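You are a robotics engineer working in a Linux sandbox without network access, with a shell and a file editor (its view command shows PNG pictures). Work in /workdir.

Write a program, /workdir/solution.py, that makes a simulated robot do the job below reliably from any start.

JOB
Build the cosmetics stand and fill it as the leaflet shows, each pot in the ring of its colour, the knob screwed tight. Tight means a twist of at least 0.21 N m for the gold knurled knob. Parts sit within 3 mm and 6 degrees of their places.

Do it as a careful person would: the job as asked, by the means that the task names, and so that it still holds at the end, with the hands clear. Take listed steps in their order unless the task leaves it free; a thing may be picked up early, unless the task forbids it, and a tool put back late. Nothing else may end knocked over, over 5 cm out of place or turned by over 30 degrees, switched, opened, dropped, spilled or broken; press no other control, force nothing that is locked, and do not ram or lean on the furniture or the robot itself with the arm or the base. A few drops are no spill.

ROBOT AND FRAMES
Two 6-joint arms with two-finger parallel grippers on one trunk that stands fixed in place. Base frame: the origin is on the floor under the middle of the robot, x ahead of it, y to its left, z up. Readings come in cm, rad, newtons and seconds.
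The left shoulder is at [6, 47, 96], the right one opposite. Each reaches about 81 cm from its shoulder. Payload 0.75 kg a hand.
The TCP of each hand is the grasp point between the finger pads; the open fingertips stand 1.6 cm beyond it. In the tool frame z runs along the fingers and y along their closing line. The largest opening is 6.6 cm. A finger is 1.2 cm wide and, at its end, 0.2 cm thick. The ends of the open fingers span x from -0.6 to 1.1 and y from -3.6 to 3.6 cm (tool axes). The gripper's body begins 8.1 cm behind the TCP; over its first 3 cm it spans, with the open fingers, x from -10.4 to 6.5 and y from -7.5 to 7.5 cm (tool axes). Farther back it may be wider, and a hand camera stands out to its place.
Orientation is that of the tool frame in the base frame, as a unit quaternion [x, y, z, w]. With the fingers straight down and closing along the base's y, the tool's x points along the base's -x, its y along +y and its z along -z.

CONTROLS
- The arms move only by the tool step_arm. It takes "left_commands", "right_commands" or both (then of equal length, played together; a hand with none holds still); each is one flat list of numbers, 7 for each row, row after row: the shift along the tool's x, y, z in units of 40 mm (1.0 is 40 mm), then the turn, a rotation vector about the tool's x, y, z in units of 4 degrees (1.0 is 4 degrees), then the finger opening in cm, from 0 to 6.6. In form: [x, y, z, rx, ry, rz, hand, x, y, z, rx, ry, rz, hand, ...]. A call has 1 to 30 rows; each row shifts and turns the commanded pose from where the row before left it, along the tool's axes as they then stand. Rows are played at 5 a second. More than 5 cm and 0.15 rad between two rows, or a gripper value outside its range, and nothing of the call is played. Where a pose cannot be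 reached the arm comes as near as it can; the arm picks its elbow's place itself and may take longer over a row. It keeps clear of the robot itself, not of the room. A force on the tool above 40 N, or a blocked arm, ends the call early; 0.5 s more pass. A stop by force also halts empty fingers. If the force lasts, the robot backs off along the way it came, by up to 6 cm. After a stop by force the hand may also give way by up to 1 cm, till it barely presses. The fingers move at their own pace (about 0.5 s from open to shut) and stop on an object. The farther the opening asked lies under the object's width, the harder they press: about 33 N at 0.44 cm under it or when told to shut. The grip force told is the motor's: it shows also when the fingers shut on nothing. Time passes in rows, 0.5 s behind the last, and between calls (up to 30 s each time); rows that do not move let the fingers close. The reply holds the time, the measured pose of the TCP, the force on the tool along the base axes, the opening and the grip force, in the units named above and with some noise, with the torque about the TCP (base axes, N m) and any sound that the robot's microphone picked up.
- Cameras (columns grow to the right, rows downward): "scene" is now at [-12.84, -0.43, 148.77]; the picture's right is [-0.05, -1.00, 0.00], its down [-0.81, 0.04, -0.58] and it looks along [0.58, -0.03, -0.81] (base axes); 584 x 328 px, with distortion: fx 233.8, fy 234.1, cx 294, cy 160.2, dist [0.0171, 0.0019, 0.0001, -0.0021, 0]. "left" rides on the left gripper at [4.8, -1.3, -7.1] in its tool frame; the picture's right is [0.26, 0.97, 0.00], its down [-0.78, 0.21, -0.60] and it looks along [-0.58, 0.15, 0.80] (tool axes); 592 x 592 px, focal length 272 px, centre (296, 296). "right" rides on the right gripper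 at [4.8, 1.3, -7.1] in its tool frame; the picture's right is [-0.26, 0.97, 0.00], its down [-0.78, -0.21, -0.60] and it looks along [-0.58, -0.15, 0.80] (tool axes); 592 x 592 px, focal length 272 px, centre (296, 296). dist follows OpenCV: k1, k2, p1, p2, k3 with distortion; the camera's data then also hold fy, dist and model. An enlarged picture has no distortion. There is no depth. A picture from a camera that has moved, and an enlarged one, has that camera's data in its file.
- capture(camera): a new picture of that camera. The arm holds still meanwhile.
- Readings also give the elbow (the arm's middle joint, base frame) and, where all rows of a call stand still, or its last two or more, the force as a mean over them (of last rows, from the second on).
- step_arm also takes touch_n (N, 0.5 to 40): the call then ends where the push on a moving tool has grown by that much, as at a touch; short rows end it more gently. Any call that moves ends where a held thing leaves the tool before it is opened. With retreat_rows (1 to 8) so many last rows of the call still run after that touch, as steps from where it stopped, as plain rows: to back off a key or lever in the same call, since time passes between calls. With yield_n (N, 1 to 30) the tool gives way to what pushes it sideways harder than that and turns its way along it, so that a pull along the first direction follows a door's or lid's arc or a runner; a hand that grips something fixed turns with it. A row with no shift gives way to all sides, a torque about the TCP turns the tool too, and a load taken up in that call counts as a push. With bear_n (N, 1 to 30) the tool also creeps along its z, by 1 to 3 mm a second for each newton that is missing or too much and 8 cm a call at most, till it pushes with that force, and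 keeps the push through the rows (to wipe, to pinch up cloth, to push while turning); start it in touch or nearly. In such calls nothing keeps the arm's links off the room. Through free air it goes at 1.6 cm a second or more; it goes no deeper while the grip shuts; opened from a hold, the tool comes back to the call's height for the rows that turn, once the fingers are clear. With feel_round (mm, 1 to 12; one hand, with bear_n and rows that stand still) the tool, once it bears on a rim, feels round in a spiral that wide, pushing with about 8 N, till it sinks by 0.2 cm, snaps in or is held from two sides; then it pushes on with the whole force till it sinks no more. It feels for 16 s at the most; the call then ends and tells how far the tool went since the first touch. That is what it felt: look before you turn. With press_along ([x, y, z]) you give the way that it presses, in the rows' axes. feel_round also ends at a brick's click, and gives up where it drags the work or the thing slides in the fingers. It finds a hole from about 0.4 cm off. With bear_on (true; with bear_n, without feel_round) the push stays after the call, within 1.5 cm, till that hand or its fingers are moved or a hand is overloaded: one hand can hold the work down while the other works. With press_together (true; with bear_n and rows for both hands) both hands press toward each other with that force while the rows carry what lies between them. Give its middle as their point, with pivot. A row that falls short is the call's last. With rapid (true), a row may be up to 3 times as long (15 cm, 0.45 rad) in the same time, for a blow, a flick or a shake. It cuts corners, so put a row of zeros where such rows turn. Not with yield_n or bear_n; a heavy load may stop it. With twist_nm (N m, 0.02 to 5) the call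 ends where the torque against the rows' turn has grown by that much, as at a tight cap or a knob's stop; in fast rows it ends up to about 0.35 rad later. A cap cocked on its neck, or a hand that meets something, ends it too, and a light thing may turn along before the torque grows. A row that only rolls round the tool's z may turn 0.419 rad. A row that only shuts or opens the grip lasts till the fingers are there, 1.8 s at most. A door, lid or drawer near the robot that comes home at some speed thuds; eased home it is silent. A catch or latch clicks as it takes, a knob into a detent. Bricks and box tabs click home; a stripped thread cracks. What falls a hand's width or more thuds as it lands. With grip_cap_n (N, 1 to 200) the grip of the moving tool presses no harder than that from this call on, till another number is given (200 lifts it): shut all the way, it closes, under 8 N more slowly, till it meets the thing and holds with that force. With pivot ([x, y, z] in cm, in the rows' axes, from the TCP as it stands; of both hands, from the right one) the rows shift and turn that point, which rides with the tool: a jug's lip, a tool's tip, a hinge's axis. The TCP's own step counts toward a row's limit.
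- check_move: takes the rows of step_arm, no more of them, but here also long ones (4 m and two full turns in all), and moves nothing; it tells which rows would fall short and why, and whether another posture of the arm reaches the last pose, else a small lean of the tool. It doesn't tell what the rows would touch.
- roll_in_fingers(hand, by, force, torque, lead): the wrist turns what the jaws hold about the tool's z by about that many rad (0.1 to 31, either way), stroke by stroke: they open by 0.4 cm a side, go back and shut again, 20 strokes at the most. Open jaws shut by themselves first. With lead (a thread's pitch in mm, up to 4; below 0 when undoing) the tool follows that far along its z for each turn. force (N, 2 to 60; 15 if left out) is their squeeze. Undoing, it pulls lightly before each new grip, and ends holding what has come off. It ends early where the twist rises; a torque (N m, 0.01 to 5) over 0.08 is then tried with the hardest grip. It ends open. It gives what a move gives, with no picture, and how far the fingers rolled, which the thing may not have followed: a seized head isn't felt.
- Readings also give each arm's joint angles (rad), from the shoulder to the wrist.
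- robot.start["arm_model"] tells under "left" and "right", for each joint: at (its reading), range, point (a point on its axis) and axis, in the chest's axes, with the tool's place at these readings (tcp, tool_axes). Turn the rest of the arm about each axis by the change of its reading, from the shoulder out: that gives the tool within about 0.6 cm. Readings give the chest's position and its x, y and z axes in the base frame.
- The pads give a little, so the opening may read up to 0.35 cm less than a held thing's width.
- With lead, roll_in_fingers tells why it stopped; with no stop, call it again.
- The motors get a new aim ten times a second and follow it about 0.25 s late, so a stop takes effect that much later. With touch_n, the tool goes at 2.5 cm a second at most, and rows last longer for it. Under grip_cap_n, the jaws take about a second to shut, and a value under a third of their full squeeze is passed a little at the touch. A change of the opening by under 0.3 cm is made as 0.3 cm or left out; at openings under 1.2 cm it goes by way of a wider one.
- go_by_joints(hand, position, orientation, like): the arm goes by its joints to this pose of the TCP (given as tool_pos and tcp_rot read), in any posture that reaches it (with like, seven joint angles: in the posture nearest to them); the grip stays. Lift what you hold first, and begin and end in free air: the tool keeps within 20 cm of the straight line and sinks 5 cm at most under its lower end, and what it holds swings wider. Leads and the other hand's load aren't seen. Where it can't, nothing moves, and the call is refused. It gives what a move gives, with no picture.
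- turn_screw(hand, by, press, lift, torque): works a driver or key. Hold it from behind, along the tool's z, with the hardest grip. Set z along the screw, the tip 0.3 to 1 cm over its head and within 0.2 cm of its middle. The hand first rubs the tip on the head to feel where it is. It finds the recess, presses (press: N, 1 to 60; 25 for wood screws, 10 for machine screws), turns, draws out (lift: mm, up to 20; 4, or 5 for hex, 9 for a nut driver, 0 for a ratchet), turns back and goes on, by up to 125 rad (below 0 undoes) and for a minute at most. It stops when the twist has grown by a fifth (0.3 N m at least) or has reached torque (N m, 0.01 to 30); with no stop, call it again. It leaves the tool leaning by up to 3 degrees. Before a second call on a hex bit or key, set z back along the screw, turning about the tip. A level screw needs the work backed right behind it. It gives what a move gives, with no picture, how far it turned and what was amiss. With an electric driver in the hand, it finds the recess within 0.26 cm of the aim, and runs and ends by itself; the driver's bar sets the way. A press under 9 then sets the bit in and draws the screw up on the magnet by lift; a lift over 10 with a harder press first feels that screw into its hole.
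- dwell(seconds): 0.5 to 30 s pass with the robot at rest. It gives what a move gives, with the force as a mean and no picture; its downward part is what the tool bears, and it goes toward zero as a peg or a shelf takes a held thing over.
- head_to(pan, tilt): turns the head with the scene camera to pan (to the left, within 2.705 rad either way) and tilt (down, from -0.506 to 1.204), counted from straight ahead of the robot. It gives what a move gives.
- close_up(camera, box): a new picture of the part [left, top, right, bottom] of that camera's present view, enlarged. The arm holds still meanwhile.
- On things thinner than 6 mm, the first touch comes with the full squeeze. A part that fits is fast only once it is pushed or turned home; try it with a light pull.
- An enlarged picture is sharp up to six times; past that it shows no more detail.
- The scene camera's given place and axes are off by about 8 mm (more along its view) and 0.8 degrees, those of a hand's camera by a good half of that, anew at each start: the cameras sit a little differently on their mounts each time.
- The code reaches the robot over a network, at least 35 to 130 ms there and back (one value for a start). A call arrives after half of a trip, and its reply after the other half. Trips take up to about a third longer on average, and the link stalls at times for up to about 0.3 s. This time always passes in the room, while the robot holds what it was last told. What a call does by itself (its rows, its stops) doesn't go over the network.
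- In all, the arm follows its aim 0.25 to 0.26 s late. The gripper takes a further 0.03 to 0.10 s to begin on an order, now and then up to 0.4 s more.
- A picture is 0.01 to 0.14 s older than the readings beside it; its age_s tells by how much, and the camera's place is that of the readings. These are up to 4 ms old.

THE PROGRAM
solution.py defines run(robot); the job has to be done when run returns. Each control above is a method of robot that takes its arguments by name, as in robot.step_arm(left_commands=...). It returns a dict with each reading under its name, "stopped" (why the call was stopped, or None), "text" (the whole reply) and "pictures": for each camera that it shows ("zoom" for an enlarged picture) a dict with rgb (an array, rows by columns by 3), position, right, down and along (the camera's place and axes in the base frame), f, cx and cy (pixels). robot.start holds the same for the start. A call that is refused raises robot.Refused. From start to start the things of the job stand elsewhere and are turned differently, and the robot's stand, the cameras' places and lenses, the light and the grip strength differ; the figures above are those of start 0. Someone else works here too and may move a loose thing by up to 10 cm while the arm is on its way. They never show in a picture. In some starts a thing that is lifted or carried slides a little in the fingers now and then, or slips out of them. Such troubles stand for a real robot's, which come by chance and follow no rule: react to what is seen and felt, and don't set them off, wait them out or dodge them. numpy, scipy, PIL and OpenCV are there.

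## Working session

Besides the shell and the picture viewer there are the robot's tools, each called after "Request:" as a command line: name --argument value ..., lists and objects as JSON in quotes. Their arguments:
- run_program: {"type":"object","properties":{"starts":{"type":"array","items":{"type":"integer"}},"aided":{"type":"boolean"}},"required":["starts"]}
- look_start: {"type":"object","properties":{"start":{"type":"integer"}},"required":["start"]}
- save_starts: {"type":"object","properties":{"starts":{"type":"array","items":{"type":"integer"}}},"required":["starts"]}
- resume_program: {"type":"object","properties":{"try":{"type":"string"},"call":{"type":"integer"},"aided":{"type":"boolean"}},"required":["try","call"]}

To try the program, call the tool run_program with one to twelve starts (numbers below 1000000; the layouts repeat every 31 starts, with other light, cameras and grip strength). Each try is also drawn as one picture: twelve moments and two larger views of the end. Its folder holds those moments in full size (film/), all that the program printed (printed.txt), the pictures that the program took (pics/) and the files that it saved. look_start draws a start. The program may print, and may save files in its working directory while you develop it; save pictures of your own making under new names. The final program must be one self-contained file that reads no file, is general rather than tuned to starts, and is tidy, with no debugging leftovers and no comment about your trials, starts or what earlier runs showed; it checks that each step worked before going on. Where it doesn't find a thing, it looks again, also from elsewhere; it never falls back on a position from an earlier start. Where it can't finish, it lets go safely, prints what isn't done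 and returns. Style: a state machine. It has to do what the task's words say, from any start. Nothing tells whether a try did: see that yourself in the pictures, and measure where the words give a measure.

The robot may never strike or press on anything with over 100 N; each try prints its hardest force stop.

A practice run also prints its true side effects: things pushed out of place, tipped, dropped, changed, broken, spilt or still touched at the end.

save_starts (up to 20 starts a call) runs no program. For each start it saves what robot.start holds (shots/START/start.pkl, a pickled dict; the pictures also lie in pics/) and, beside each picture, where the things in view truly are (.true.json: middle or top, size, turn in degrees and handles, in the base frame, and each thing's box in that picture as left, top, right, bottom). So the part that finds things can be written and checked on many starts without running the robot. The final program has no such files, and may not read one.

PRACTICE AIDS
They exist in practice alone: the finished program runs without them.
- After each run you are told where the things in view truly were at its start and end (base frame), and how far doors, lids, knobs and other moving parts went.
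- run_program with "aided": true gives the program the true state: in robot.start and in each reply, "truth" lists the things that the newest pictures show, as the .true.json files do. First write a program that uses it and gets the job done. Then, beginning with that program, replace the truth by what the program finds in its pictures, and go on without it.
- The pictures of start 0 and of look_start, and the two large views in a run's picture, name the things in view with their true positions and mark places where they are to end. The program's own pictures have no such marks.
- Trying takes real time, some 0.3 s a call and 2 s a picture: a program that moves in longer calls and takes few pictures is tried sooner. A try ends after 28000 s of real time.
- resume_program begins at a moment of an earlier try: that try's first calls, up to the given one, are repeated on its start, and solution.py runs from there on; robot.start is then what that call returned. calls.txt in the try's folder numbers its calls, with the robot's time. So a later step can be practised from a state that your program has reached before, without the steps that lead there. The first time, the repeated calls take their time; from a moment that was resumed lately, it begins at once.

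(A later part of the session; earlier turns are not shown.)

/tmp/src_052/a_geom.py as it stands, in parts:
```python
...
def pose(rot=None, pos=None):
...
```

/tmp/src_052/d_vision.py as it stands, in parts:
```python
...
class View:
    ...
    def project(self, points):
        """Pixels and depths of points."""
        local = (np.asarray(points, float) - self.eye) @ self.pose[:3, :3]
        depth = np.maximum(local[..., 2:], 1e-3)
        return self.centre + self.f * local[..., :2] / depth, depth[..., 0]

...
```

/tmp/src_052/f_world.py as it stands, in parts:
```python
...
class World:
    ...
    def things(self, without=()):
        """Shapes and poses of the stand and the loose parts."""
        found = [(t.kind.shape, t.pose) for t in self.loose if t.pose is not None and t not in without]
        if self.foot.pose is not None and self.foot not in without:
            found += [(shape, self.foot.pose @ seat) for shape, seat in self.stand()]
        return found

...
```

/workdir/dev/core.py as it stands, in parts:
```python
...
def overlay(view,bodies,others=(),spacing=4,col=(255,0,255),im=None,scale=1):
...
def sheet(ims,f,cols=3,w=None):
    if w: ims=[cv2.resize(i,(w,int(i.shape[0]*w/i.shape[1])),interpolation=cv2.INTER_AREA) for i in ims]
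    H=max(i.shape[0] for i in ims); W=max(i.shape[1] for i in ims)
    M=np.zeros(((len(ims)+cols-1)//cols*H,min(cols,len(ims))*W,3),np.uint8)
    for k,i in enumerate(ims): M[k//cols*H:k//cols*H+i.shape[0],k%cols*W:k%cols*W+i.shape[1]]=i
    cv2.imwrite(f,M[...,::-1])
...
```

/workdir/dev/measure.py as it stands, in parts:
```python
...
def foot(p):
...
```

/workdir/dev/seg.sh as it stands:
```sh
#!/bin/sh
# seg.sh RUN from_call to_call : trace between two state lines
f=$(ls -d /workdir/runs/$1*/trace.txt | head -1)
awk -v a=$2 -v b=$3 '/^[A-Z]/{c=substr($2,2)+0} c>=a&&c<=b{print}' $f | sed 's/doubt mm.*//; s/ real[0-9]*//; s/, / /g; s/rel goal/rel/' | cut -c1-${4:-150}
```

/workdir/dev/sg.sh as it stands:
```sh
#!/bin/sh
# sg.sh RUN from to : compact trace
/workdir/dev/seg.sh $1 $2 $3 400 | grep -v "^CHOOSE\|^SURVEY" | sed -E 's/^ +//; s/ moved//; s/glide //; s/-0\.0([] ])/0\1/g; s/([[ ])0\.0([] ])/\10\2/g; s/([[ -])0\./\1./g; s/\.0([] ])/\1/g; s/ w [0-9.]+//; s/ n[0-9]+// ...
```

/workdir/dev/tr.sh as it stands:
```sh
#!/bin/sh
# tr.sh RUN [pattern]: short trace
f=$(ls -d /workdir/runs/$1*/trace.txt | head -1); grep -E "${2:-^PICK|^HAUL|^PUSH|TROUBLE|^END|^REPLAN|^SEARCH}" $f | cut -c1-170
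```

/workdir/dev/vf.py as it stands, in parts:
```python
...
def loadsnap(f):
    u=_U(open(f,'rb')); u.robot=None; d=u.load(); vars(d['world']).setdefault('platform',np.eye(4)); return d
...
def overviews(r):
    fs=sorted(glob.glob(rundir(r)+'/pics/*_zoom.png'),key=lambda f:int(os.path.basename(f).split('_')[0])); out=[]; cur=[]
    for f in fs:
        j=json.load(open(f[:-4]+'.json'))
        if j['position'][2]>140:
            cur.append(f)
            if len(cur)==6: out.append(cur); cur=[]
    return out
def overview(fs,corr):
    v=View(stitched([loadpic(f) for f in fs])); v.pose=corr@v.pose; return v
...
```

```bash
cd /workdir; cat src/e_arm.py; cat dev/hooks.py; cat dev/vf.py
```

```text
# ------------------------------------------------------------------ arms

class Trouble(Exception):
    """A step did not work as planned."""


class Linkage:
    """Kinematics and bulk of one arm; joint angles are counted alike on both sides."""

    UPPER, CRANK, FORE, HAND = np.hypot(30, 6), np.arctan2(6, 30), 30.0, 19.97
    REACH = 59.0
    LOW = np.array([-2.0, -1.60, 0.15, -2.6, 0.25, -2.9])
    HIGH = np.array([2.0, 1.22, 2.80, 2.6, 2.05, 2.9])

    def __init__(self, hand, chest):
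        self.hand, self.base = hand, shift(*np.add(chest, (6, 47 * hand, 0)))
        self.finger = np.array([(x, r + 0.05 * (FINGERTIP - z), z, r)
                                for z in (1.45, 1.0, 0.4, -0.3, -1.1, -2.0, -3.0, -4.2, -5.5, -7.0)
                                for r in [np.interp(z, (-4, 1.6), (1.05, 0.13))]
                                for half in [np.interp(z, (-6, -5, 1.6), (2.0, 2.7, 0.6)) - r]
                                for x in np.linspace(-half, half, 4 if z > -2.5 else 3)])
        self.palm = np.array([(x, y, -9.3, 1.7) for x in (-1.2, 1.2) for y in np.linspace(-6.2, 6.2, 7)]
                             + [(-1.4, y, -12.0, 3.1) for y in (-1.5, 1.5)]
                             + [(x, y, -12.3, 2.6) for x in (-5.5, -7.5, -9.5) for y in (-1, 1)]
                             + [(3.5, -1.4 * hand, -9.0, 1.5), (5.4, -1.45 * hand, -7.9, 1.8), (0, 0, -16, 3.8)])

    def chain(self, q):
        """The tool's pose, and the places of wrist and elbow."""
        waist = self.base[:3, :3] @ rot_z(q[0])
        elbow = self.base[:3, 3] + waist @ rot_y(q[1] + self.CRANK)[:, 2] * self.UPPER
        fore = waist @ rot_y(q[1] + q[2])
        wrist = elbow + fore[:, 2] * self.FORE
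        rot = fore @ rot_z(q[3]) @ rot_y(q[4]) @ rot_z(q[5])
        return pose(rot, wrist + rot[:, 2] * self.HAND), wrist, elbow

    def tool(self, q):
        return self.chain(q)[0]

    def wrist(self, tools):
        """The wrist's place, counted from the shoulder."""
        return (tools[..., :3, 3] - tools[..., :3, 2] * self.HAND - self.base[:3, 3]) @ self.base[:3, :3]

    def posture(self, tools):
        """The joint angles for each tool pose, with the wrist bent forward."""
        w = self.wrist(tools)
        span = np.linalg.norm(w, axis=-1)
        waist = np.arctan2(w[..., 1], w[..., 0])
        bend = np.arccos(np.clip((span ** 2 - self.UPPER ** 2 - self.FORE ** 2) / (2 * self.UPPER * self.FORE), -1, 1))
        elbow_up = np.arctan2(self.FORE * np.sin(bend), self.UPPER + self.FORE * np.cos(bend))
        upper = np.arccos(w[..., 2] / span) - elbow_up
        cw, sw, cp, sp = np.cos(waist), np.sin(waist), np.cos(upper + bend), np.sin(upper + bend)
        fore = np.stack([np.stack(axis, -1) for axis in
                         ((cw * cp, sw * cp, -sp), (-sw, cw, 0 * sw), (cw * sp, sw * sp, cp))], -2)
        r = fore @ self.base[:3, :3].T @ tools[..., :3, :3]
        return np.stack([waist, upper - self.CRANK, bend + self.CRANK, np.arctan2(r[..., 1, 2], r[..., 0, 2]),
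                         np.arccos(np.clip(r[..., 2, 2], -1, 1)), np.arctan2(r[..., 2, 1], -r[..., 2, 0])], -1)

    def arc(self, start, end, share):
        """A tool pose on the way between two, with the wrist on a smooth curve round the waist's axis."""
        (xa, ya, za), (xb, yb, zb) = self.wrist(start), self.wrist(end)
        flat, rot = complex(xa, ya) ** (1 - share) * complex(xb, yb) ** share, blend(start, end, share)[:3, :3]
        return pose(rot, apply(self.base, (flat.real, flat.imag, za + share * (zb - za))) + rot[:, 2] * self.HAND)

    def reaches(self, tools, spare=0.0):
        q = self.posture(tools)
        within = ((q > self.LOW + 0.1 * spare) & (q < self.HIGH - 0.1 * spare)).all(-1)
        return within & (np.linalg.norm(self.wrist(tools), axis=-1) < self.REACH - spare)

    def fingers(self, opening):
        """Balls (middle and radius) that fill the fingers, in the tool's frame."""
        one = self.finger + (0, opening / 2, 0, 0)
        return np.r_[one, one * (1, -1, 1, 1)]

    def bulk(self, q, opening, load=()):
        """Balls that fill the forearm, the gripper and its load, in the base frame."""
        tool, wrist, elbow = self.chain(q)
        hand = np.r_[self.fingers(opening), self.palm, np.reshape(load, (-1, 4))]
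        fore = np.c_[np.linspace(wrist, elbow, 6), np.full(6, 4.3)]
        return np.r_[np.c_[apply(tool, hand[:, :3]), hand[:, 3]], fore]


class Arm(Linkage):
    """One arm with its gripper and camera. Poses are true ones; `read` is the arm as its motors tell it."""

    OPEN, EMPTY = 6.6, 0.15
    SAG = np.array([0, 0.015, 0.010, 0, 0, 0])
    BACK_OFF = np.array([0.009, 0.032, 0.018, 0, 0, 0])
    STROKE = 2.7          # how far the last joint turns either way
    SLACK = 1.0           # how far the command has to rise before a hand that came down follows
    WAIST_PLAY = 0.004    # how far the waist's command has to turn back before the waist follows

    def __init__(self, robot, side, chest):
        super().__init__(1 if side == "left" else -1, chest)
        self.robot, self.side, self.read = robot, side, Linkage(self.hand, chest)
        self.offsets, self.mount_error, self.mount, self.lens = np.zeros(6), np.eye(4), None, None
        self.take_readings(robot.start)
        self.aim, self.opening, self.waist_way = self.read_pose, self.OPEN, 1
        self.park = self.posture(pose(rot_y(np.pi), (24, 39 * self.hand, 109)))

    def take_readings(self, reply):
        turn, place, self.width, torque = (reply[f"{self.side}_{name}"]
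                                           for name in ("tcp_rot", "tool_pos", "gripper_width", "wrist_torque"))
        self.read_pose = pose(Rotation.from_quat(turn).as_matrix(), place)
        self.twist = -self.read_pose[:3, 2] @ torque

    def find_mount(self):
        """Notes where the readings put the camera on the resting hand."""
        self.call("dwell", seconds=1.0)
        before = self.read_pose
        self.lens = self.robot.capture(camera=self.side)["pictures"][self.side]
        self.call("dwell", seconds=0.5)
        self.mount = inverse(blend(before, self.read_pose, 0.5)) @ camera_pose(self.lens)

    @property
    def joints(self):
        return self.read.posture(self.read_pose) + self.offsets

    @property
    def pose(self):
        return self.tool(self.joints)

    def aim_for(self, true):
        """The command for a true pose, if the joints give way as they do now."""
        return self.read.tool(self.posture(true) - self.joints + self.read.posture(self.aim))

    def as_read(self, move):
        return self.read_pose[:3, :3] @ self.pose[:3, :3].T @ move

    def screen(self):
        """The fingers, as they hide things from the hand's own camera."""
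        return Shape(self.fingers(self.width)), self.pose

    def look(self, points=None, margin=0.0):
        """A view of the hand's camera: the whole picture, or enlarged round some points."""
        box = None
        if points is not None:
            local = apply(inverse(self.pose @ self.mount_error @ self.mount), points)
            depth = np.maximum(local[:, 2:], 2.0)
            pixels = self.lens["f"] * local[:, :2] / depth + (self.lens["cx"], self.lens["cy"])
            whole = self.lens["rgb"].shape[0]
            size = max(np.ptp(pixels, axis=0).max() + 2 * margin * self.lens["f"] / depth.min(), whole / 4)
            if size < 0.85 * whole:
                corner = ((pixels.min(0) + pixels.max(0) - size) / 2).clip(0, whole - size - 0.1)
                box = np.r_[corner, corner + size].round(1).tolist()
        if box:
            view = View(self.robot.close_up(camera=self.side, box=box)["pictures"]["zoom"])
        else:
            view = View(self.robot.capture(camera=self.side)["pictures"][self.side])
        self.read_pose = view.pose @ inverse(self.mount)
        view.pose = self.pose @ self.mount_error @ self.mount
        return view

    def call(self, control, **arguments):
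        try:
            reply = getattr(self.robot, control)(**arguments)
        except self.robot.Refused as refusal:
            self.aim = self.read_pose
            raise Trouble(f"the {self.side} arm refused a move: {refusal}")
        self.take_readings(reply)
        return reply

    def play(self, aims, **options):
        """Steps the command through these poses, one row each."""
        for first in range(0, len(aims), 30):
            rows = []
            for aim in aims[first:first + 30]:
                step = inverse(self.aim) @ aim
                move, turn = (step[:3, 3] / 4).round(3), (vector_of(step[:3, :3]) / (4 * DEG)).round(3)
                self.aim = self.aim @ pose(rot_of(turn * 4 * DEG), move * 4)
                rows += [*move.tolist(), *turn.tolist(), float(self.opening)]
            reply = self.call("step_arm", **{f"{self.side}_commands": rows}, **options)
            if reply["stopped"]:
                self.aim = self.read_pose
                raise Trouble(f"the {self.side} arm stopped: {reply['stopped']}")

    @staticmethod
    def paced(path, shift_step, turn_step):
        """Poses along a path (a function of the share of the way), at most these steps apart, easing in and out."""
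        shares = np.linspace(0, 1, 25)
        poses = [path(share) for share in shares]
        steps = np.array([step_between(a, b, a[:3, 3]) for a, b in zip(poses, poses[1:])])
        sizes = (np.linalg.norm(steps.reshape(-1, 2, 3), axis=2) / (shift_step, turn_step)).max(1)
        way = np.r_[0, np.cumsum(sizes + 1e-6)]
        speeds = np.ones(int(way[-1]) + (3 if way[-1] > 2 else 1))
        if len(speeds) > 3:
            speeds[[0, 1, -2, -1]] = 0.3, 0.7, 0.7, 0.3
        return [path(share) for share in np.interp(np.cumsum(speeds) / speeds.sum() * way[-1], way, shares)]

    def renew_aim(self):
        """Gives a free hand its pose as a new command, if it has come to rest far off the one that was reckoned."""
        distance, angle = apart(self.aim, self.read_pose)
        if distance > 1.8 or angle > 2.5 * DEG:
            with suppress(Trouble):
                self.swing(self.read.posture(self.read_pose) - self.SAG)

    def travel(self, postures):
        """Goes through these postures, with all joints moving evenly between them."""
        self.renew_aim()
        aims, here = [], self.read.posture(self.aim)
        for q in postures:
            there = q - self.offsets - self.SAG
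            aims += self.paced(lambda share: self.read.tool(here + share * (there - here)), 4.4, 0.13)
            here = there
        self.play(aims)
        if norm(self.pose[:3, 3] - self.tool(postures[-1])[:3, 3]) > 4:
            self.aim = self.read_pose
            raise Trouble(f"the {self.side} arm fell short")

    def glide(self, *moves, step=1.5, **options):
        """Shifts the tool along straight lines."""
        aims = [self.aim]
        for move in map(self.as_read, moves):
            start = aims[-1]
            aims += self.paced(lambda share: shift(*move * share) @ start, step, 1.0)
        self.play(aims[1:], **options)

    def sidle(self, aside, down, step):
        """Shifts the tool down and a little aside; where the waist has to turn back, its play is taken up."""
        around = np.cross(UP, (self.pose - self.base)[:3, 3])
        if self.waist_way * aside @ unit(around) < -0.04:
            self.waist_way = -self.waist_way
            aside = aside + around * self.waist_way * self.WAIST_PLAY
        self.glide(aside - UP * down, step=step)

    def draw(self, move, step=1.0):
        """Shifts the tool by at least about this much, however far its command lies the other way."""
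        way, goal = unit(move), self.pose[:3, 3] + move
        for _ in range(5):
            short = (goal - self.pose[:3, 3]) @ way
            if short > 0.3:
                self.glide(way * (short + 0.6 * self.SLACK), step=step)

    def steer(self, target, step):
        """Moves and turns the tool along an arc to a pose."""
        start = self.pose
        self.play(self.paced(lambda share: self.aim_for(self.arc(start, target, share)), step, 0.05 * step))
        if apart(self.pose, target)[1] > 12 * DEG:
            self.aim = self.read_pose
            raise Trouble(f"the {self.side} arm fell short")

    def settle(self, frame, target, play, onward=-UP, rounds=6):
        """Brings a frame that rides with the tool to a target pose, and tells whether it is within the play.

        The joints stick, so each try comes from the same side, the one from which the tool is to go onward.
        """
        self.renew_aim()
        tool = target @ inverse(frame)
        turns_back = self.posture(shift(*onward) @ tool) - self.posture(tool) < (-0.001, -np.inf, -0.003, 0, 0, 0)
        back_off = np.where(turns_back, -self.BACK_OFF, self.BACK_OFF)
        self.waist_way = np.sign(back_off[0])
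        for done in range(rounds + 1):
            here = self.pose @ frame
            miss = step_between(here, target, here[:3, 3])
            square = norm(miss[3:]) < 0.6 * DEG or done > 2
            near = norm(miss[:3] @ target[:3, :3] / play) < 1
            if done == rounds or done and square and near:
                return near
            if square:
                aim = shift(*self.as_read(miss[:3]) * (0.75 if done > 1 else 1)) @ self.aim
            else:
                aim = self.aim_for(tool)
            q = self.read.posture(aim)
            back = shift(*self.read.chain(q - back_off)[1] - self.read.chain(q)[1]) @ aim
            start = self.aim
            away = self.paced(lambda share: blend(start, back, share), 2.0, 0.08)
            self.play([*(away if len(away) > 1 else [blend(start, back, 0.5), back]), blend(back, aim, 0.5), aim, aim])

    def tries(self, aims, **options):
        """Plays rows that may well end early, and tells whether they run to their end."""
        try:
            self.play(aims, **options)
        except Trouble:
            return False
        if "bear_n" in options:
            self.aim = self.read_pose
        return True

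    def feel(self, width, force):
        """Presses what the hand holds down, and feels round for a hole in a spiral of this width in mm."""
        self.tries([self.aim] * 2, bear_n=force, feel_round=width, press_along=(-self.pose[2, :3]).round(3).tolist())

    def roll(self, angle, pace=0.41, **options):
        """Turns the last joint to an angle, and tells whether it gets there."""
        turn = angle - self.read.posture(self.aim)[5]
        return self.tries([self.aim @ spin(a) for a in np.linspace(0, turn, int(abs(turn) / pace) + 2)[1:]], **options)

    def grip(self, opening, **options):
        self.opening = opening
        self.play([self.aim], **options)

    def swing(self, q):
        """Goes by the joints to a posture."""
        aim = self.read.tool(q)
        signs = np.array([-self.hand, 1, 1, -self.hand, 1, -self.hand])
        reply = self.call("go_by_joints", hand=self.side, position=aim[:3, 3].tolist(),
                          orientation=Rotation.from_matrix(aim[:3, :3]).as_quat().tolist(),
                          like=np.insert(q * signs, 2, 0).tolist())
        self.aim = self.read_pose if reply["stopped"] else aim
        if reply["stopped"]:
            raise Trouble(f"the {self.side} arm stopped: {reply['stopped']}")

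    def stow(self):
        """Goes to the parking posture without knowing the room: folded close when it starts on the outer side."""
        q = self.joints
        if q[0] * self.hand > -0.1:
            folded = np.array([q[0], -0.87, 1.9, 0, 1.95, np.pi / 2 * self.hand])
            self.swing(folded)
            self.swing(np.r_[self.park[0], folded[1:]])
        elif self.pose[2, 3] < self.tool(self.park)[2, 3] - 3:
            self.swing(np.minimum(q + (0, -0.22, 0, 0, 0.22, 0), self.HIGH))
        self.swing(self.park)


class Head:
    """The scene camera, which stays turned to the table."""

    def __init__(self, robot, pan):
        self.robot, self.correction = robot, np.eye(4)
        robot.head_to(pan=pan, tilt=0.9)
        self.whole = View(robot.capture(camera="scene")["pictures"]["scene"])

    def look(self, points, columns=1, rows=1):
        """A view round some points, stitched from enlarged pictures."""
        pixels = self.whole.project(apply(inverse(self.correction), points))[0]
        low, high = pixels.min(0).clip(0, self.whole.size - 20), pixels.max(0).clip(20, self.whole.size)
        tile, tiles = (high - low) / (columns, rows), []
        for at in np.ndindex(columns, rows):
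            box = np.r_[(low + tile * at - 3).clip(0), np.minimum(low + tile * at + tile + 3, self.whole.size)]
            tiles.append(self.robot.close_up(camera="scene", box=box.tolist())["pictures"]["zoom"])
        view = View(stitched(tiles))
        view.pose = self.correction @ view.pose
        return view


# ---- dev hooks: tracing, snapshots, resume
import pickle, os, time, sys
_T0=time.time()
class Proxy:
    def __init__(s,robot,n=0): s.r=robot; s.n=n; s.start=robot.start; s.Refused=robot.Refused; s.last=dict(robot.start); s.last.setdefault('time',-1)
    def __getattr__(s,k):
        def f(**a):
            s.n+=1; r=getattr(s.r,k)(**a); s.last=r if 'time' in r else s.last; return r
        return f
_KINDS=[FOOT]+[k for st in LEAFLET for k in st]
def _key(o):
    for i,k in enumerate(_KINDS):
        if o is k: return ('kind',i)
        if o is k.shape: return ('shape',i)
        if type(o) is Grip and o in PUSHES: return ('push',PUSHES.index(o))
        if type(o) is Grip:
            for j,g in enumerate(k.grips):
                if o is g: return ('grip',i,j)
class _P(pickle.Pickler):
    def persistent_id(s,o):
        if type(o) is Proxy: return ('robot',)
        if type(o) in (Kind,Shape,Grip): return _key(o)
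        if isinstance(o,type) and o.__module__==Job.__module__: return ('cls',o.__name__)
class _U(pickle.Unpickler):
    def persistent_load(s,p):
        if p[0]=='robot': return s.robot
        if p[0]=='cls': return globals()[p[1]]
        if p[0]=='push': return PUSHES[p[1]]
        k=_KINDS[p[1]]
        return k if p[0]=='kind' else k.shape if p[0]=='shape' else k.grips[min(p[2],len(k.grips)-1)]
_log=open('trace.txt','w') if os.getcwd().startswith('/workdir/runs') else None
def T(*a):
    if _log: print(*a,file=_log,flush=True)
def _r(x,n=2): return np.round(np.asarray(x,float),n).tolist()
def _desc(m):
    t=round(180-lean_of(m.pick.grip.tool)/DEG)
    if m.thing.kind is FOOT: return 'HAUL %s%d to (%.0f,%.0f) %+.0f'%(m.pick.arm.side[0],t,*m.put.place[:2,3],wrap(yaw_of(m.put.place)-yaw_of(m.pick.place))/DEG)
    return '%s%s %s%d cost %.1f from %s lean %d'%('' if m.onto_stand else 'ASIDE ',m.thing.kind.name,m.pick.arm.side[0],t,m.cost,_r(m.pick.place[:3,3],1),lean_of(m.pick.place)/DEG)
_n=[0]
def _wrap_fit(name):
    orig=getattr(Job,name)
    def f(self,arm,views,*a,**k):
        th=a[0] if name=='sight' else self.world.foot; before=a[1] if name=='sight' else th.pose
        bodies=[(th.kind.shape,np.eye(4))] if name=='sight' else self.world.stand()
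        others=(self.world.screens([th]) if name=='sight' else [(t.kind.shape,t.pose) for t in self.world.loose if t.pose is not None])+[arm.screen()]
        fit=None
        try:
            fit=orig(self,arm,views,*a,**k); return fit
        finally:
            _n[0]+=1; P=fit.pose if fit else before; st=step_between(before,P,apply(before,th.kind.middle))
            T('   fit%03d'%_n[0],th.kind.name,'m%.2f n%d'%(fit.match,fit.count) if fit else 'FAILED','moved',_r(st[:3]),_r(st[3:]/DEG,1),'doubt mm',_r(fit.doubt[:3]*10) if fit else '')
            os.makedirs('fits',exist_ok=True)
            with open('fits/%03d.pk'%_n[0],'wb') as o:
                _P(o).dump(dict(views=[(cv2.imencode('.png',v.rgb)[1],v.f,v.centre,v.pose,arm.pose) for v in views],name=th.kind.name,bodies=bodies,others=others[:-1] and [(s,p) for s,p in others if _key(s)],width=arm.width,side=arm.side,before=before,pose=P,match=fit and fit.match))
    setattr(Job,name,f)
_wrap_fit('sight'); _wrap_fit('sight_stand')
_settle=Arm.settle
def settle(self,frame,target,play,*a,**k):
    n=self.robot.n; r=_settle(self,frame,target,play,*a,**k); m=inverse(target)@self.pose@frame
    T('   settle',r,'rounds',self.robot.n-n,'miss',_r(m[:3,3]),_r(vector_of(m[:3,:3])/DEG,1)); return r
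Arm.settle=settle
_job=[None]
_glide=Arm.glide
def glide(self,*m,**k):
    a=self.pose; _glide(self,*m,**k); j=_job[0]; ex=''
    if j.hold is not None and j.move.onto_stand:
        d=inverse(j.goal())@j.held; ex='rel goal %s %s'%(_r(d[:3,3]),_r(vector_of(d[:3,:3])/DEG,1))
    T('   glide c%d'%self.robot.n,_r(sum(m)),'got',_r((self.pose-a)[:3,3]),'F',_r(self.robot.last[self.side+'_wrist_force'],0),'w',self.width,ex)
Arm.glide=glide
_swing=Arm.swing
def swing(self,q):
    a=self.pose; m=apart(self.aim,self.read_pose); t=self.robot.last['time']
    try: _swing(self,q)
    finally: T('   swing c%d'%self.robot.n,'off %.1f cm %.1f deg'%(m[0],m[1]/DEG),'got',_r((self.pose-a)[:3,3]),'dt %.1f'%(self.robot.last['time']-t))
Arm.swing=swing
_steer=Arm.steer
def steer(self,t,**k):
    a=self.joints
    try: _steer(self,t,**k)
    finally: T('   steer c%d'%self.robot.n,'miss',_r((self.pose-t)[:3,3]),_r(vector_of((inverse(t)@self.pose)[:3,:3])/DEG,1),'dq',_r(self.joints-a,3),'F',_r(self.robot.last[self.side+'_wrist_force'],0))
Arm.steer=steer
_feel=Arm.feel
def feel(self,*a):
    try: _feel(self,*a)
    finally:
        j=_job[0]; d=inverse(j.goal())@j.held; t=self.robot.last['text']
        T('   feel c%d t%.0f'%(self.robot.n,self.robot.last['time']),'rel goal %s %s'%(_r(d[:3,3]),_r(vector_of(d[:3,:3])/DEG,1)),'F',_r(self.robot.last[self.side+'_wrist_force'],0),t.split('time:')[0].replace(chr(10),' ')[:400],'|',t.split(chr(10))[-1][:300])
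Arm.feel=feel
_roll=Arm.roll
def roll(self,a,*p,**k):
    r=_roll(self,a,*p,**k); j=_job[0]
    T('   roll c%d t%.0f'%(self.robot.n,self.robot.last['time']),_r(a),k,r,'q',_r(self.joints[5]),'twist',_r(self.twist),'F',_r(self.robot.last[self.side+'_wrist_force'],0),'h',_r(j.height()) if j.hold is not None else '',self.robot.last['stopped'] or '', *[v for k,v in self.robot.last.items() if 'sound' in k or 'hear' in k]); return r
Arm.roll=roll
_grip=Arm.grip
def grip(self,o,**k):
    a=self.pose; _grip(self,o,**k); T('   grip',o,'->',self.width,self.robot.last[self.side+'_grip_force'],'tool moved',_r((self.pose-a)[:3,3]))
Arm.grip=grip
def _wrap_state(st):
    name=st.name.lower(); orig=getattr(Job,name)
    def f(self):
        if self._depth: return orig(self)
        os.makedirs('snap',exist_ok=True)
        with open('snap/%04d_%s.pk'%(self.robot.n,st.name),'wb') as o:
            hw=self.head and self.head.whole
            if hw: hw._gaps=None; hw.tone=hw.slope=hw.facing=None
            _P(o).dump(dict(vars(self)))
        T('%s c%d t%.0f real%.0f'%(st.name,self.robot.n,self.robot.last['time'],time.time()-_T0),_desc(self.move) if name in('pick','haul','push') else '')
        if OPT.get('stop') and OPT['stop'](self,st): return None
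        self._depth=1
        try: return orig(self)
        except Trouble as e:
            T('  TROUBLE',e); raise
        finally: self._depth=0
    setattr(Job,name,f)
Job._depth=0
for _s in State: _wrap_state(_s)
OPT={}
if os.path.exists('/workdir/dev/opt.py'): exec(open('/workdir/dev/opt.py').read())
def run(robot):
    px=Proxy(robot)
    if robot.start.get('time',9)>0.5:
        f=OPT['resume']; px.n=int(os.path.basename(f)[:4]); u=_U(open(f,'rb')); u.robot=px; d=u.load()
        job=Job.__new__(Job); vars(job).update(dict(calibrated=True,failed=None,setbacks=0,guide=0,attempts=0)); vars(job).update(d); vars(job.world).setdefault('platform',np.eye(4)); job._depth=0; _job[0]=job
        for t in job.world.parts+[job.world.foot]: vars(t).setdefault('failures',Counter())
        for a in job.arms: vars(a).setdefault('waist_way',1)
        T('resumed',f,'time',px.last['time'])
        for a in job.arms: a.take_readings(robot.start) if a.side+'_tool_pos' in robot.start else None
        if OPT.get('patch'): OPT['patch'](job)
        job.run(State[OPT.get('state') or os.path.basename(f)[5:-3]])
    else:
        job=_job[0]=Job(px); job.run()
    T('END c%d t%.0f real%.0f'%(px.n,px.last['time'],time.time()-_T0))
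"""vf.py RUN fit numbers... -> v/a.png overlays ('raw' flag: no overlay)"""
import sys,os,glob; sys.path.insert(0,'/workdir/dev')
import core; from core import *
exec(open('/workdir/dev/hooks.py').read().split('_log=open')[0])
def rundir(r): return glob.glob('/workdir/runs/%s*'%r)[0]
def loadfit(r,n):
    d=_U(open(rundir(r)+'/fits/%03d.pk'%n,'rb')).load(); vs=[]
    for png,f,c,P,tool in d['views']:
        v=view_of(cv2.imdecode(png,1),f,c,P); v.tool=tool; vs.append(v)
    d['views']=vs; d['screen']=(Shape(Linkage(1 if d['side']=='left' else -1,(0,0,96)).fingers(d['width'])),vs[0].tool); return d
def loadsnap(f):
    u=_U(open(f,'rb')); u.robot=None; d=u.load(); vars(d['world']).setdefault('platform',np.eye(4)); return d
import json
def loadpic(f):
    j=json.load(open(f[:-4]+'.json')); j['rgb']=cv2.imread(f)[...,::-1].copy(); return j
def overviews(r):
    fs=sorted(glob.glob(rundir(r)+'/pics/*_zoom.png'),key=lambda f:int(os.path.basename(f).split('_')[0])); out=[]; cur=[]
    for f in fs:
        j=json.load(open(f[:-4]+'.json'))
        if j['position'][2]>140:
            cur.append(f)
            if len(cur)==6: out.append(cur); cur=[]
    return out
def overview(fs,corr):
    v=View(stitched([loadpic(f) for f in fs])); v.pose=corr@v.pose; return v
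if __name__=='__main__':
    ims=[]; args=sys.argv[2:]; raw='raw' in args; last='z' in args; g=[float(a[1:]) for a in args if a[0]=='g']
    for n in map(int,[a for a in args if a.isdigit()]):
        d=loadfit(sys.argv[1],n)
        for v in d['views'][-1:] if last else d['views']:
            im=(255*(v.rgb/255.)**(g[0] if g else .6)).astype(np.uint8)
            if not raw: im=overlay(v,[(s,d['pose']@m) for s,m in d['bodies']],d['others']+[d['screen']],7,im=im)
            ims.append(label(im,'%d %s %.2f'%(n,d['name'],d['match'] or 0)))
    sheet(ims,'/workdir/v/a.png',3 if len(ims)>4 or len(ims)==3 else 2,w=520 if len(ims)>4 else None)
```

```bash
cd /workdir; sh dev/tr.sh 052_start74 | tail -40; ls runs/052_start74 runs/052_start74/snap | tail -60
```

```text
PICK c725 t951 real1421 lipstick l35 cost 1.0 from [36.3, 19.4, 75.0] lean 0
PICK c758 t998 real1499 lipstick r35 cost 1.2 from [35.4, -39.9, 74.0] lean 0
PICK c793 t1045 real1588 spacer r35 cost 0.4 from [55.9, -9.9, 75.0] lean 0
PICK c834 t1090 real1693 dish l20 cost 4.1 from [34.4, 36.4, 75.0] lean 0
PICK c876 t1144 real1798 washer l20 cost 3.5 from [45.1, 18.5, 75.7] lean 0
PUSH c912 t1190 real1887 HAUL l40 to (38,-8) +0
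PICK c940 t1230 real2018 ASIDE knob l42 cost 3.5 from [61.8, 3.5, 75.0] lean 0
PICK c972 t1274 real2091 knob r0 cost 1.1 from [28.3, 8.2, 74.1] lean 0
  TROUBLE the right arm stopped: stopped in row 5 (right hand): the held thing left the tool; the commanded pose is now the measured one
SEARCH c993 t1302 real2125 
PICK c998 t1310 real2136 knob r0 cost 2.5 from [27.3, 0.7, 74.0] lean 0
  TROUBLE the knob is not where it was
SEARCH c1012 t1324 real2155 
PICK c1017 t1332 real2164 knob r0 cost 4.5 from [27.3, 0.6, 74.0] lean 0
  TROUBLE the knob is not where it was
SEARCH c1031 t1345 real2181 
PICK c1036 t1354 real2191 knob r0 cost 6.5 from [27.3, 0.8, 74.0] lean 0
  TROUBLE the knob is not where it was
SEARCH c1050 t1367 real2208 
PICK c1055 t1376 real2217 knob r0 cost 8.5 from [27.3, 0.8, 74.0] lean 0
  TROUBLE the knob is not where it was
SEARCH c1069 t1389 real2232 
PICK c1074 t1398 real2241 knob r0 cost 10.5 from [27.3, 0.7, 74.0] lean 0
  TROUBLE the knob is not where it was
SEARCH c1088 t1411 real2259 
PICK c1093 t1419 real2268 knob r0 cost 12.5 from [27.3, 0.8, 74.0] lean 0
  TROUBLE the knob is not where it was
SEARCH c1107 t1432 real2283 
PICK c1112 t1441 real2291 knob r0 cost 14.5 from [27.3, 0.8, 74.0] lean 0
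  TROUBLE the knob is not where it was
SEARCH c1126 t1454 real2308 
PICK c1131 t1463 real2320 knob r0 cost 16.5 from [27.3, 0.6, 74.0] lean 0
  TROUBLE the knob is not where it was
SEARCH c1145 t1476 real2337 
PICK c1150 t1485 real2346 knob r0 cost 18.5 from [27.3, 0.7, 74.0] lean 0
  TROUBLE the knob is not where it was
SEARCH c1164 t1498 real2362 
PICK c1169 t1507 real2370 knob r0 cost 20.5 from [27.3, 0.6, 74.0] lean 0
  TROUBLE the knob is not where it was
END c1183 t1520 real2388
0940_PICK.pk
0950_CARRY.pk
0952_SET_DOWN.pk
0960_RELEASE.pk
0964_SURVEY.pk
0972_CHOOSE.pk
0972_PICK.pk
0982_RECOVER.pk
0986_SURVEY.pk
0993_SEARCH.pk
0997_CHOOSE.pk
0998_PICK.pk
1001_RECOVER.pk
1005_SURVEY.pk
1012_SEARCH.pk
1016_CHOOSE.pk
1017_PICK.pk
1020_RECOVER.pk
1024_SURVEY.pk
1031_SEARCH.pk
1035_CHOOSE.pk
1036_PICK.pk
1039_RECOVER.pk
1043_SURVEY.pk
1050_SEARCH.pk
1054_CHOOSE.pk
1055_PICK.pk
1058_RECOVER.pk
1062_SURVEY.pk
1069_SEARCH.pk
1073_CHOOSE.pk
1074_PICK.pk
1077_RECOVER.pk
1081_SURVEY.pk
1088_SEARCH.pk
1092_CHOOSE.pk
1093_PICK.pk
1096_RECOVER.pk
1100_SURVEY.pk
1107_SEARCH.pk
1111_CHOOSE.pk
1112_PICK.pk
1115_RECOVER.pk
1119_SURVEY.pk
1126_SEARCH.pk
1130_CHOOSE.pk
1131_PICK.pk
1134_RECOVER.pk
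1138_SURVEY.pk
1145_SEARCH.pk
1149_CHOOSE.pk
1150_PICK.pk
1153_RECOVER.pk
1157_SURVEY.pk
1164_SEARCH.pk
1168_CHOOSE.pk
1169_PICK.pk
1172_RECOVER.pk
1176_SURVEY.pk
1183_FINISH.pk
```

```bash
cd /workdir; sh dev/sg.sh 052_start74 940 1020 170; ls runs/052_start74 | head -20; ls runs/052_start74/pics | tail -5; grep -i knob runs/052_start74/*.txt | grep -v trace | tail -5
```

```text
PICK c940 t1230 ASIDE knob l42 cost 3.5 from [61.8 3.5 75] lean 0
fit279 knob m0.80 [.04 -.04 .04] [0  0] 
settle True 2 [.08 .06 .05] [-.1 -.2 -.1]
c945 [1.22 -1.29 -1.84] got [1.32 -1.41 -1.67] F [-17 14 4] 
c946 [.18 -.16 -.61] got [.15 -.17 -.6] F [-17 13 4] 
c947 [.18 -.13 -.24] got [.13 -.17 -.29] F [-17 12 4] 
grip 0 -> 2.89 23.9 tool [.02 -.04 -.02]
c949 [0  4.6] got [-.1 .36 2.42] F [14 -10 -8] 
c950 [0  2.18] got [0 .15 1.91] F [10 -6 -8] 
CARRY c950 t1249 
swing c951 off 1.8 cm 1.2 deg got [0 .05 .08] dt 1.0
SET_DOWN c952 t1256 
fit280 knob m0.77 [.1 .04 .01] [.1 .2 0] 
settle True 2 [.02 .03 -.1] [-.4 -.3 .2]
c957 [0  -1] got [.01 .04 -.84] F [-5 6 5] 
c958 [0  -.16] got [.01 -.02 0] F [-6 8 8] 
c959 [0  -.16] got [.02 -.02 0] F [-9 9 11] 
c960 [0  -.16] got [.01 -.05 -.02] F [-10 13 12] 
RELEASE c960 t1264 
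grip 4.6 -> 4.6 0 tool [.01 .11 -.44]
c962 [4.58 1.19 5.86] got [4.36 1.43 4.18] F [-1 0 -7] 
fit281 knob m0.87 [.03 -.11 .05] [0 .1 0] 
swing c965 off 2.2 cm 2.3 deg got [.06 -.01 .06] dt 1.5
PICK c972 t1274 knob r0 cost 1.1 from [28.3 8.2 74.1] lean 0
fit282 knob m0.69 [-.03 -.02 -.01] [0  0] 
settle True 2 [-.11 -.02 .1] [-.3 -.5 0]
c977 [-.1 -.06 -2.5] got [-.09 -.01 -2.49] F [-1 -4 4] 
c978 [-.01 -.05 -.61] got [-.11 .08 -.45] F [2 3 4] 
c979 [.1 -.14 -.46] got [-.05 -.12 -.5] F [0 1 4] 
grip 0 -> 2.89 24 tool [-.03 -.08 -.19]
c981 [0  4.6] got [-.27 -.56 2.57] F [1 3 -7] rel [3.47 19.03 -17.65] [-.9 2.5 0]
TROUBLE the right arm stopped: stopped in row 5 (right hand): the held thing left the tool; the commanded pose is now the measured one
RECOVER c982 t1293 
grip 4.6 -> 4.6 .1 tool [0  0]
c986 [.13 .48 .38] got [.17 .42 .73] F [-8 -18 2] 
SEARCH c993 t1302 
PICK c998 t1310 knob r0 cost 2.5 from [27.3 .7 74] lean 0
fit283 knob m0.26 [-.09 -.29 -.08] [-1.3 .5 0] 
TROUBLE the knob is not where it was
RECOVER c1001 t1314 
grip 4.6 -> 4.6 .1 tool [.01 .01 0]
c1005 [-.2 -.36 -.1] got [-.07 -.18 -.37] F [4 7 1] 
SEARCH c1012 t1324 
PICK c1017 t1332 knob r0 cost 4.5 from [27.3 .6 74] lean 0
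fit284 knob m0.30 [-.09 -.29 -.49] [.2 .7 0] 
TROUBLE the knob is not where it was
RECOVER c1020 t1336 
grip 4.6 -> 4.6 0 tool [0 .02 0]
c1024 [-.09 -.23 -.34] got [.05 .13 -.11] F [0 4 3] 
calls.txt
film
film.png
fits
pics
printed.txt
snap
solution.py
trace.txt
996_zoom.png
997_zoom.json
997_zoom.png
999_zoom.json
999_zoom.png
runs/052_start74/printed.txt:pick: the knob is not where it was
runs/052_start74/printed.txt:pick: the knob is not where it was
runs/052_start74/printed.txt:pick: the knob is not where it was
runs/052_start74/printed.txt:pick: the knob is not where it was
runs/052_start74/printed.txt:not done: 1 x knob
```

```bash
cd /workdir/dev; python3 vf.py 052_start74 283 284 raw; cp ../v/a.png ../v/b.png; python3 vf.py 052_start74 283 284; ls ../runs/052_start74/pics | grep -E "^(99[0-9]|100[0-1])_.*png"
```

```text
990_left.png
992_zoom.png
993_zoom.png
994_zoom.png
995_zoom.png
996_zoom.png
997_zoom.png
999_zoom.png
```

View /workdir/v/b.png

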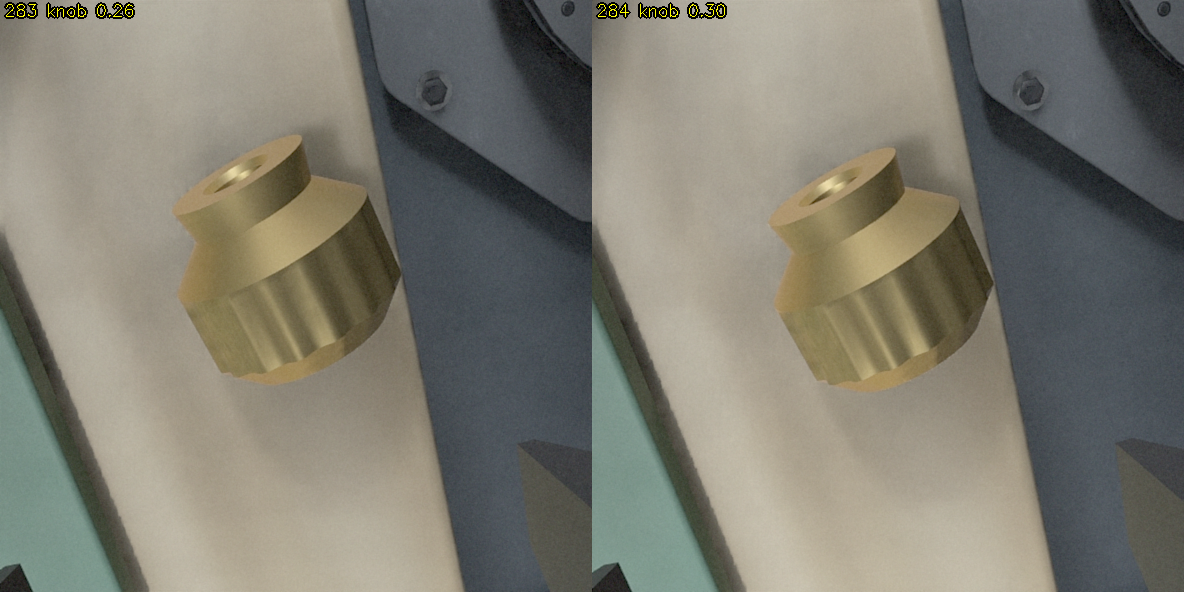

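```bash
cd /workdir; sh dev/tr.sh 052_start51 | head -20; sh dev/sg.sh 052_start51 150 205 170; ls runs/052_start51/snap | sed -n 1,60p | tr '\n' ' '; cat dev/q34.py
```

```text
HAUL c75 t112 real137 HAUL l30 to (46,4) +0
PICK c102 t150 real170 column l57 cost 2.3 from [35.5, 27.1, 75.0] lean 0
PICK c150 t206 real244 yellow pot l30 cost 1.7 from [31.7, 5.0, 74.4] lean 11
PICK c153 t215 real253 yellow pot l30 cost 1.6 from [31.1, 5.0, 74.0] lean 0
  TROUBLE the left arm stopped: stopped in row 7 (left hand): the held thing left the tool; the commanded pose is now the measured one
HAUL c173 t244 real277 HAUL l30 to (40,-0) +0
  TROUBLE the stand is not to be seen
  TROUBLE the stand is not to be seen
  TROUBLE the stand is not to be seen
  TROUBLE the stand is not to be seen
  TROUBLE the stand is not to be seen
  TROUBLE the stand is not to be seen
  TROUBLE the stand is not to be seen
  TROUBLE the stand is not to be seen
  TROUBLE the stand is not to be seen
  TROUBLE the stand is not to be seen
  TROUBLE the stand is not to be seen
  TROUBLE the stand is not to be seen
  TROUBLE the stand is not to be seen
  TROUBLE the stand is not to be seen
PICK c150 t206 yellow pot l30 cost 1.7 from [31.7 5 74.4] lean 11
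fit015 yellow pot m0.39 [-.13 .04 -.31] [.2 1.7 0] 
PICK c153 t215 yellow pot l30 cost 1.6 from [31.1 5 74] lean 0
fit016 yellow pot m0.78 [.1 -.08 .07] [-.1 -.2 0] 
settle True 2 [.02 -.02 -.01] [-.2 .2 .2]
c158 [1.17 -.6 -2.25] got [1.2 -.57 -2.21] F [-3 7 5] 
c159 [.24 -.17 -.56] got [.25 -.23 -.61] F [-4 7 5] 
c160 [.13 -.01 -.21] got [.09 -.03 -.16] F [-5 7 4] 
grip 0 -> 3.96 3.8 tool [.2 -.11 .07]
TROUBLE the left arm stopped: stopped in row 7 (left hand): the held thing left the tool; the commanded pose is now the measured one
RECOVER c162 t236 
grip 5.6 -> 5.55 .1 tool [-.04 0 -.02]
c166 [.24 -.3 1.7] got [-.08 .1 .61] F [0 0 -8] 
HAUL c173 t244 HAUL l30 to (40,-0) +0
fit017 foot m0.82 [-.01 -.01 -.01] [0 .1 -.1] 
settle True 2 [-.07 -.04 .01] [.1 -.3 .5]
c178 [.88 -.87 -2.27] got [.94 -.81 -2.23] F [-11 11 -1] 
c179 [.14 -.27 -.56] got [.19 -.2 -.59] F [-10 11 -1] 
c180 [.06 -.18 -.23] got [.11 -.06 -.25] F [-10 10 0] 
grip 0 -> .81 29.6 tool [0 -.12 .02]
c182 [0  4] got [-.03 0 2.41] F [-8 8 -10] 
c183 [0  1.59] got [.02 -.01 1.25] F [-4 5 -11] 
steer c184 [.29 -.13 -.42] [-.3 .5 -.4] dq [-.148 -.06 .124 .097 -.092 -.192] F [15 -18 -4]
c185 [0  -3.25] got [-.04 -.08 -1.41] F [7 -9 1] 
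c186 [0  -.4] got [.06 -.1 -.07] F [8 -10 3] 
c187 [0  -.4] got [-.04 .07 -.33] F [6 -6 4] 
c188 [0  -.4] got [.09 -.07 .04] F [6 -7 7] 
c189 [0  -.4] got [.03 -.02 .01] F [4 -7 9] 
c190 [0  -.4] got [.04 -.04 -.03] F [4 -5 12] 
c191 [0  -.4] got [.04 -.02 .01] F [3 -4 13] 
c192 [0  -.4] got [.07 -.04 .02] F [3 -2 15] 
c193 [0  -.4] got [.08 -.05 .02] F [1 1 16] 
grip 2.4000000000000004 -> 2.4 .4 tool [.06 .06 .02]
c195 [-2.78 2.91 6.42] got [-3.06 3.08 3.09] F [9 -12 0] 
fit018 foot FAILED [0  0] [0  0] 
TROUBLE the stand is not to be seen
RECOVER c203 t282 
TROUBLE the stand is not to be seen
0000_STOW.pk 0011_LOCATE.pk 0019_CALIBRATE.pk 0069_SURVEY.pk 0075_CHOOSE.pk 0075_HAUL.pk 0094_SURVEY.pk 0102_CHOOSE.pk 0102_PICK.pk 0112_CARRY.pk 0113_LINE_UP.pk 0120_INSERT.pk 0138_RELEASE.pk 0142_SURVEY.pk 0150_CHOOSE.pk 0150_PICK.pk 0153_CHOOSE.pk 0153_PICK.pk 0162_RECOVER.pk 0166_SURVEY.pk 0173_CHOOSE.pk 0173_HAUL.pk 0196_SURVEY.pk 0203_RECOVER.pk 0205_SURVEY.pk 0211_RECOVER.pk 0213_SURVEY.pk 0219_RECOVER.pk 0221_SURVEY.pk 0227_RECOVER.pk 0229_SURVEY.pk 0235_RECOVER.pk 0237_SURVEY.pk 0243_RECOVER.pk 0245_SURVEY.pk 0251_RECOVER.pk 0253_SURVEY.pk 0259_RECOVER.pk 0261_SURVEY.pk 0267_RECOVER.pk 0269_SURVEY.pk 0275_RECOVER.pk 0277_SURVEY.pk 0283_RECOVER.pk 0285_SURVEY.pk 0291_RECOVER.pk 0293_SURVEY.pk 0299_RECOVER.pk 0301_SURVEY.pk 0307_RECOVER.pk 0309_SURVEY.pk 0315_GIVE_UP.pk import vf,sys,os,glob
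from core import *
r=sys.argv[1]
f=sorted(glob.glob('/workdir/runs/%s/snap/*_CHOOSE.pk'%r))[0]; j=vf.loadsnap(f); W=j['world']
ov=vf.overviews(r); v=vf.overview(ov[1],j['head'].correction); C=j['head'].correction
print('corr at foot',step_between(np.eye(4),C,W.foot.pose[:3,3]).round(3), vector_of(C[:3,:3])/DEG)
im=overlay(v,W.things()+[(World.MAT_SHAPE,W.mat)],[],6)
cv2.imwrite('/workdir/v/a.png',im[...,::-1])
fit=Fitter([v],[(World.MAT_SHAPE,np.eye(4))]).find(W.mat,spread(1.5,1.5,1.5,2)); print(fit.match,step_between(W.mat,fit.pose,W.mat[:3,3]).round(3))
fit=Fitter([v],[(World.MAT_SHAPE,np.eye(4))]).find(W.mat,spread(1,0,0,2)); print(fit.match,step_between(W.mat,fit.pose,W.mat[:3,3]).round(3))
```

```bash
cd /workdir/dev; cat > q50.py <<'E'
"""q50.py RUN snapname ovindex... : overlay of the snapshot's world on overviews"""
import vf,sys,os,glob
from core import *
r=sys.argv[1]; ov=vf.overviews(r); ims=[]
for a in sys.argv[2:]:
    sn,k=a.split(':'); j=vf.loadsnap(glob.glob('/workdir/runs/%s/snap/%s*'%(r,sn))[0]); W=j['world']
    print(sn,ov[int(k)][0].split('/')[-1],[(t.kind.name,None if t.pose is None else np.round(t.pose[:3,3],1).tolist()) for t in W.loose], W.foot.pose[:3,3].round(1))
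    v=vf.overview(ov[int(k)],j['head'].correction)
    im=overlay(v,W.things(),[],6); c=v.project(W.foot.pose[:3,3])[0].astype(int)
    ims.append(im[max(c[1]-330,0):c[1]+330,max(c[0]-400,0):c[0]+400])
sheet(ims,'/workdir/v/a.png',2)
E
python3 q50.py 052_start51 0173_CHOOSE:4 0203:5
```

```text
0173_CHOOSE 194_zoom.png [('blue pot', [45.3, -25.2, 75.0]), ('purple pot', [48.4, -16.3, 75.0]), ('green pot', [33.3, -26.2, 74.6]), ('yellow pot', None), ('divider', [57.6, -4.2, 75.0]), ('divider', [57.8, -8.2, 75.0]), ('divider', [57.9, -12.2, 75.0]), ('divider', [58.1, -16.2, 75.0]), ('tray', [54.4, 40.7, 75.0]), ('lipstick', [63.2, -34.0, 74.0]), ('lipstick', [50.8, -31.8, 74.0]), ('lipstick', [37.9, -32.7, 74.0]), ('lipstick', [41.4, -31.1, 74.0]), ('spacer', [36.0, 17.2, 75.0]), ('dish', [38.6, 50.2, 74.8]), ('washer', [46.1, 26.4, 75.7]), ('knob', [44.1, 34.7, 75.0])] [46.2  3.7 75. ]
0203 227_zoom.png [('blue pot', [45.3, -25.2, 75.0]), ('purple pot', [48.4, -16.3, 75.0]), ('green pot', [33.3, -26.2, 74.6]), ('yellow pot', None), ('divider', [57.6, -4.2, 75.0]), ('divider', [57.8, -8.2, 75.0]), ('divider', [57.9, -12.2, 75.0]), ('divider', [58.1, -16.2, 75.0]), ('tray', [54.4, 40.7, 75.0]), ('lipstick', [63.2, -34.0, 74.0]), ('lipstick', [50.8, -31.8, 74.0]), ('lipstick', [37.9, -32.7, 74.0]), ('lipstick', [41.4, -31.1, 74.0]), ('spacer', [36.0, 17.2, 75.0]), ('dish', [38.6, 50.2, 74.8]), ('washer', [46.1, 26.4, 75.7]), ('knob', [44.1, 34.7, 75.0])] [41.7 -2.  75. ]
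```

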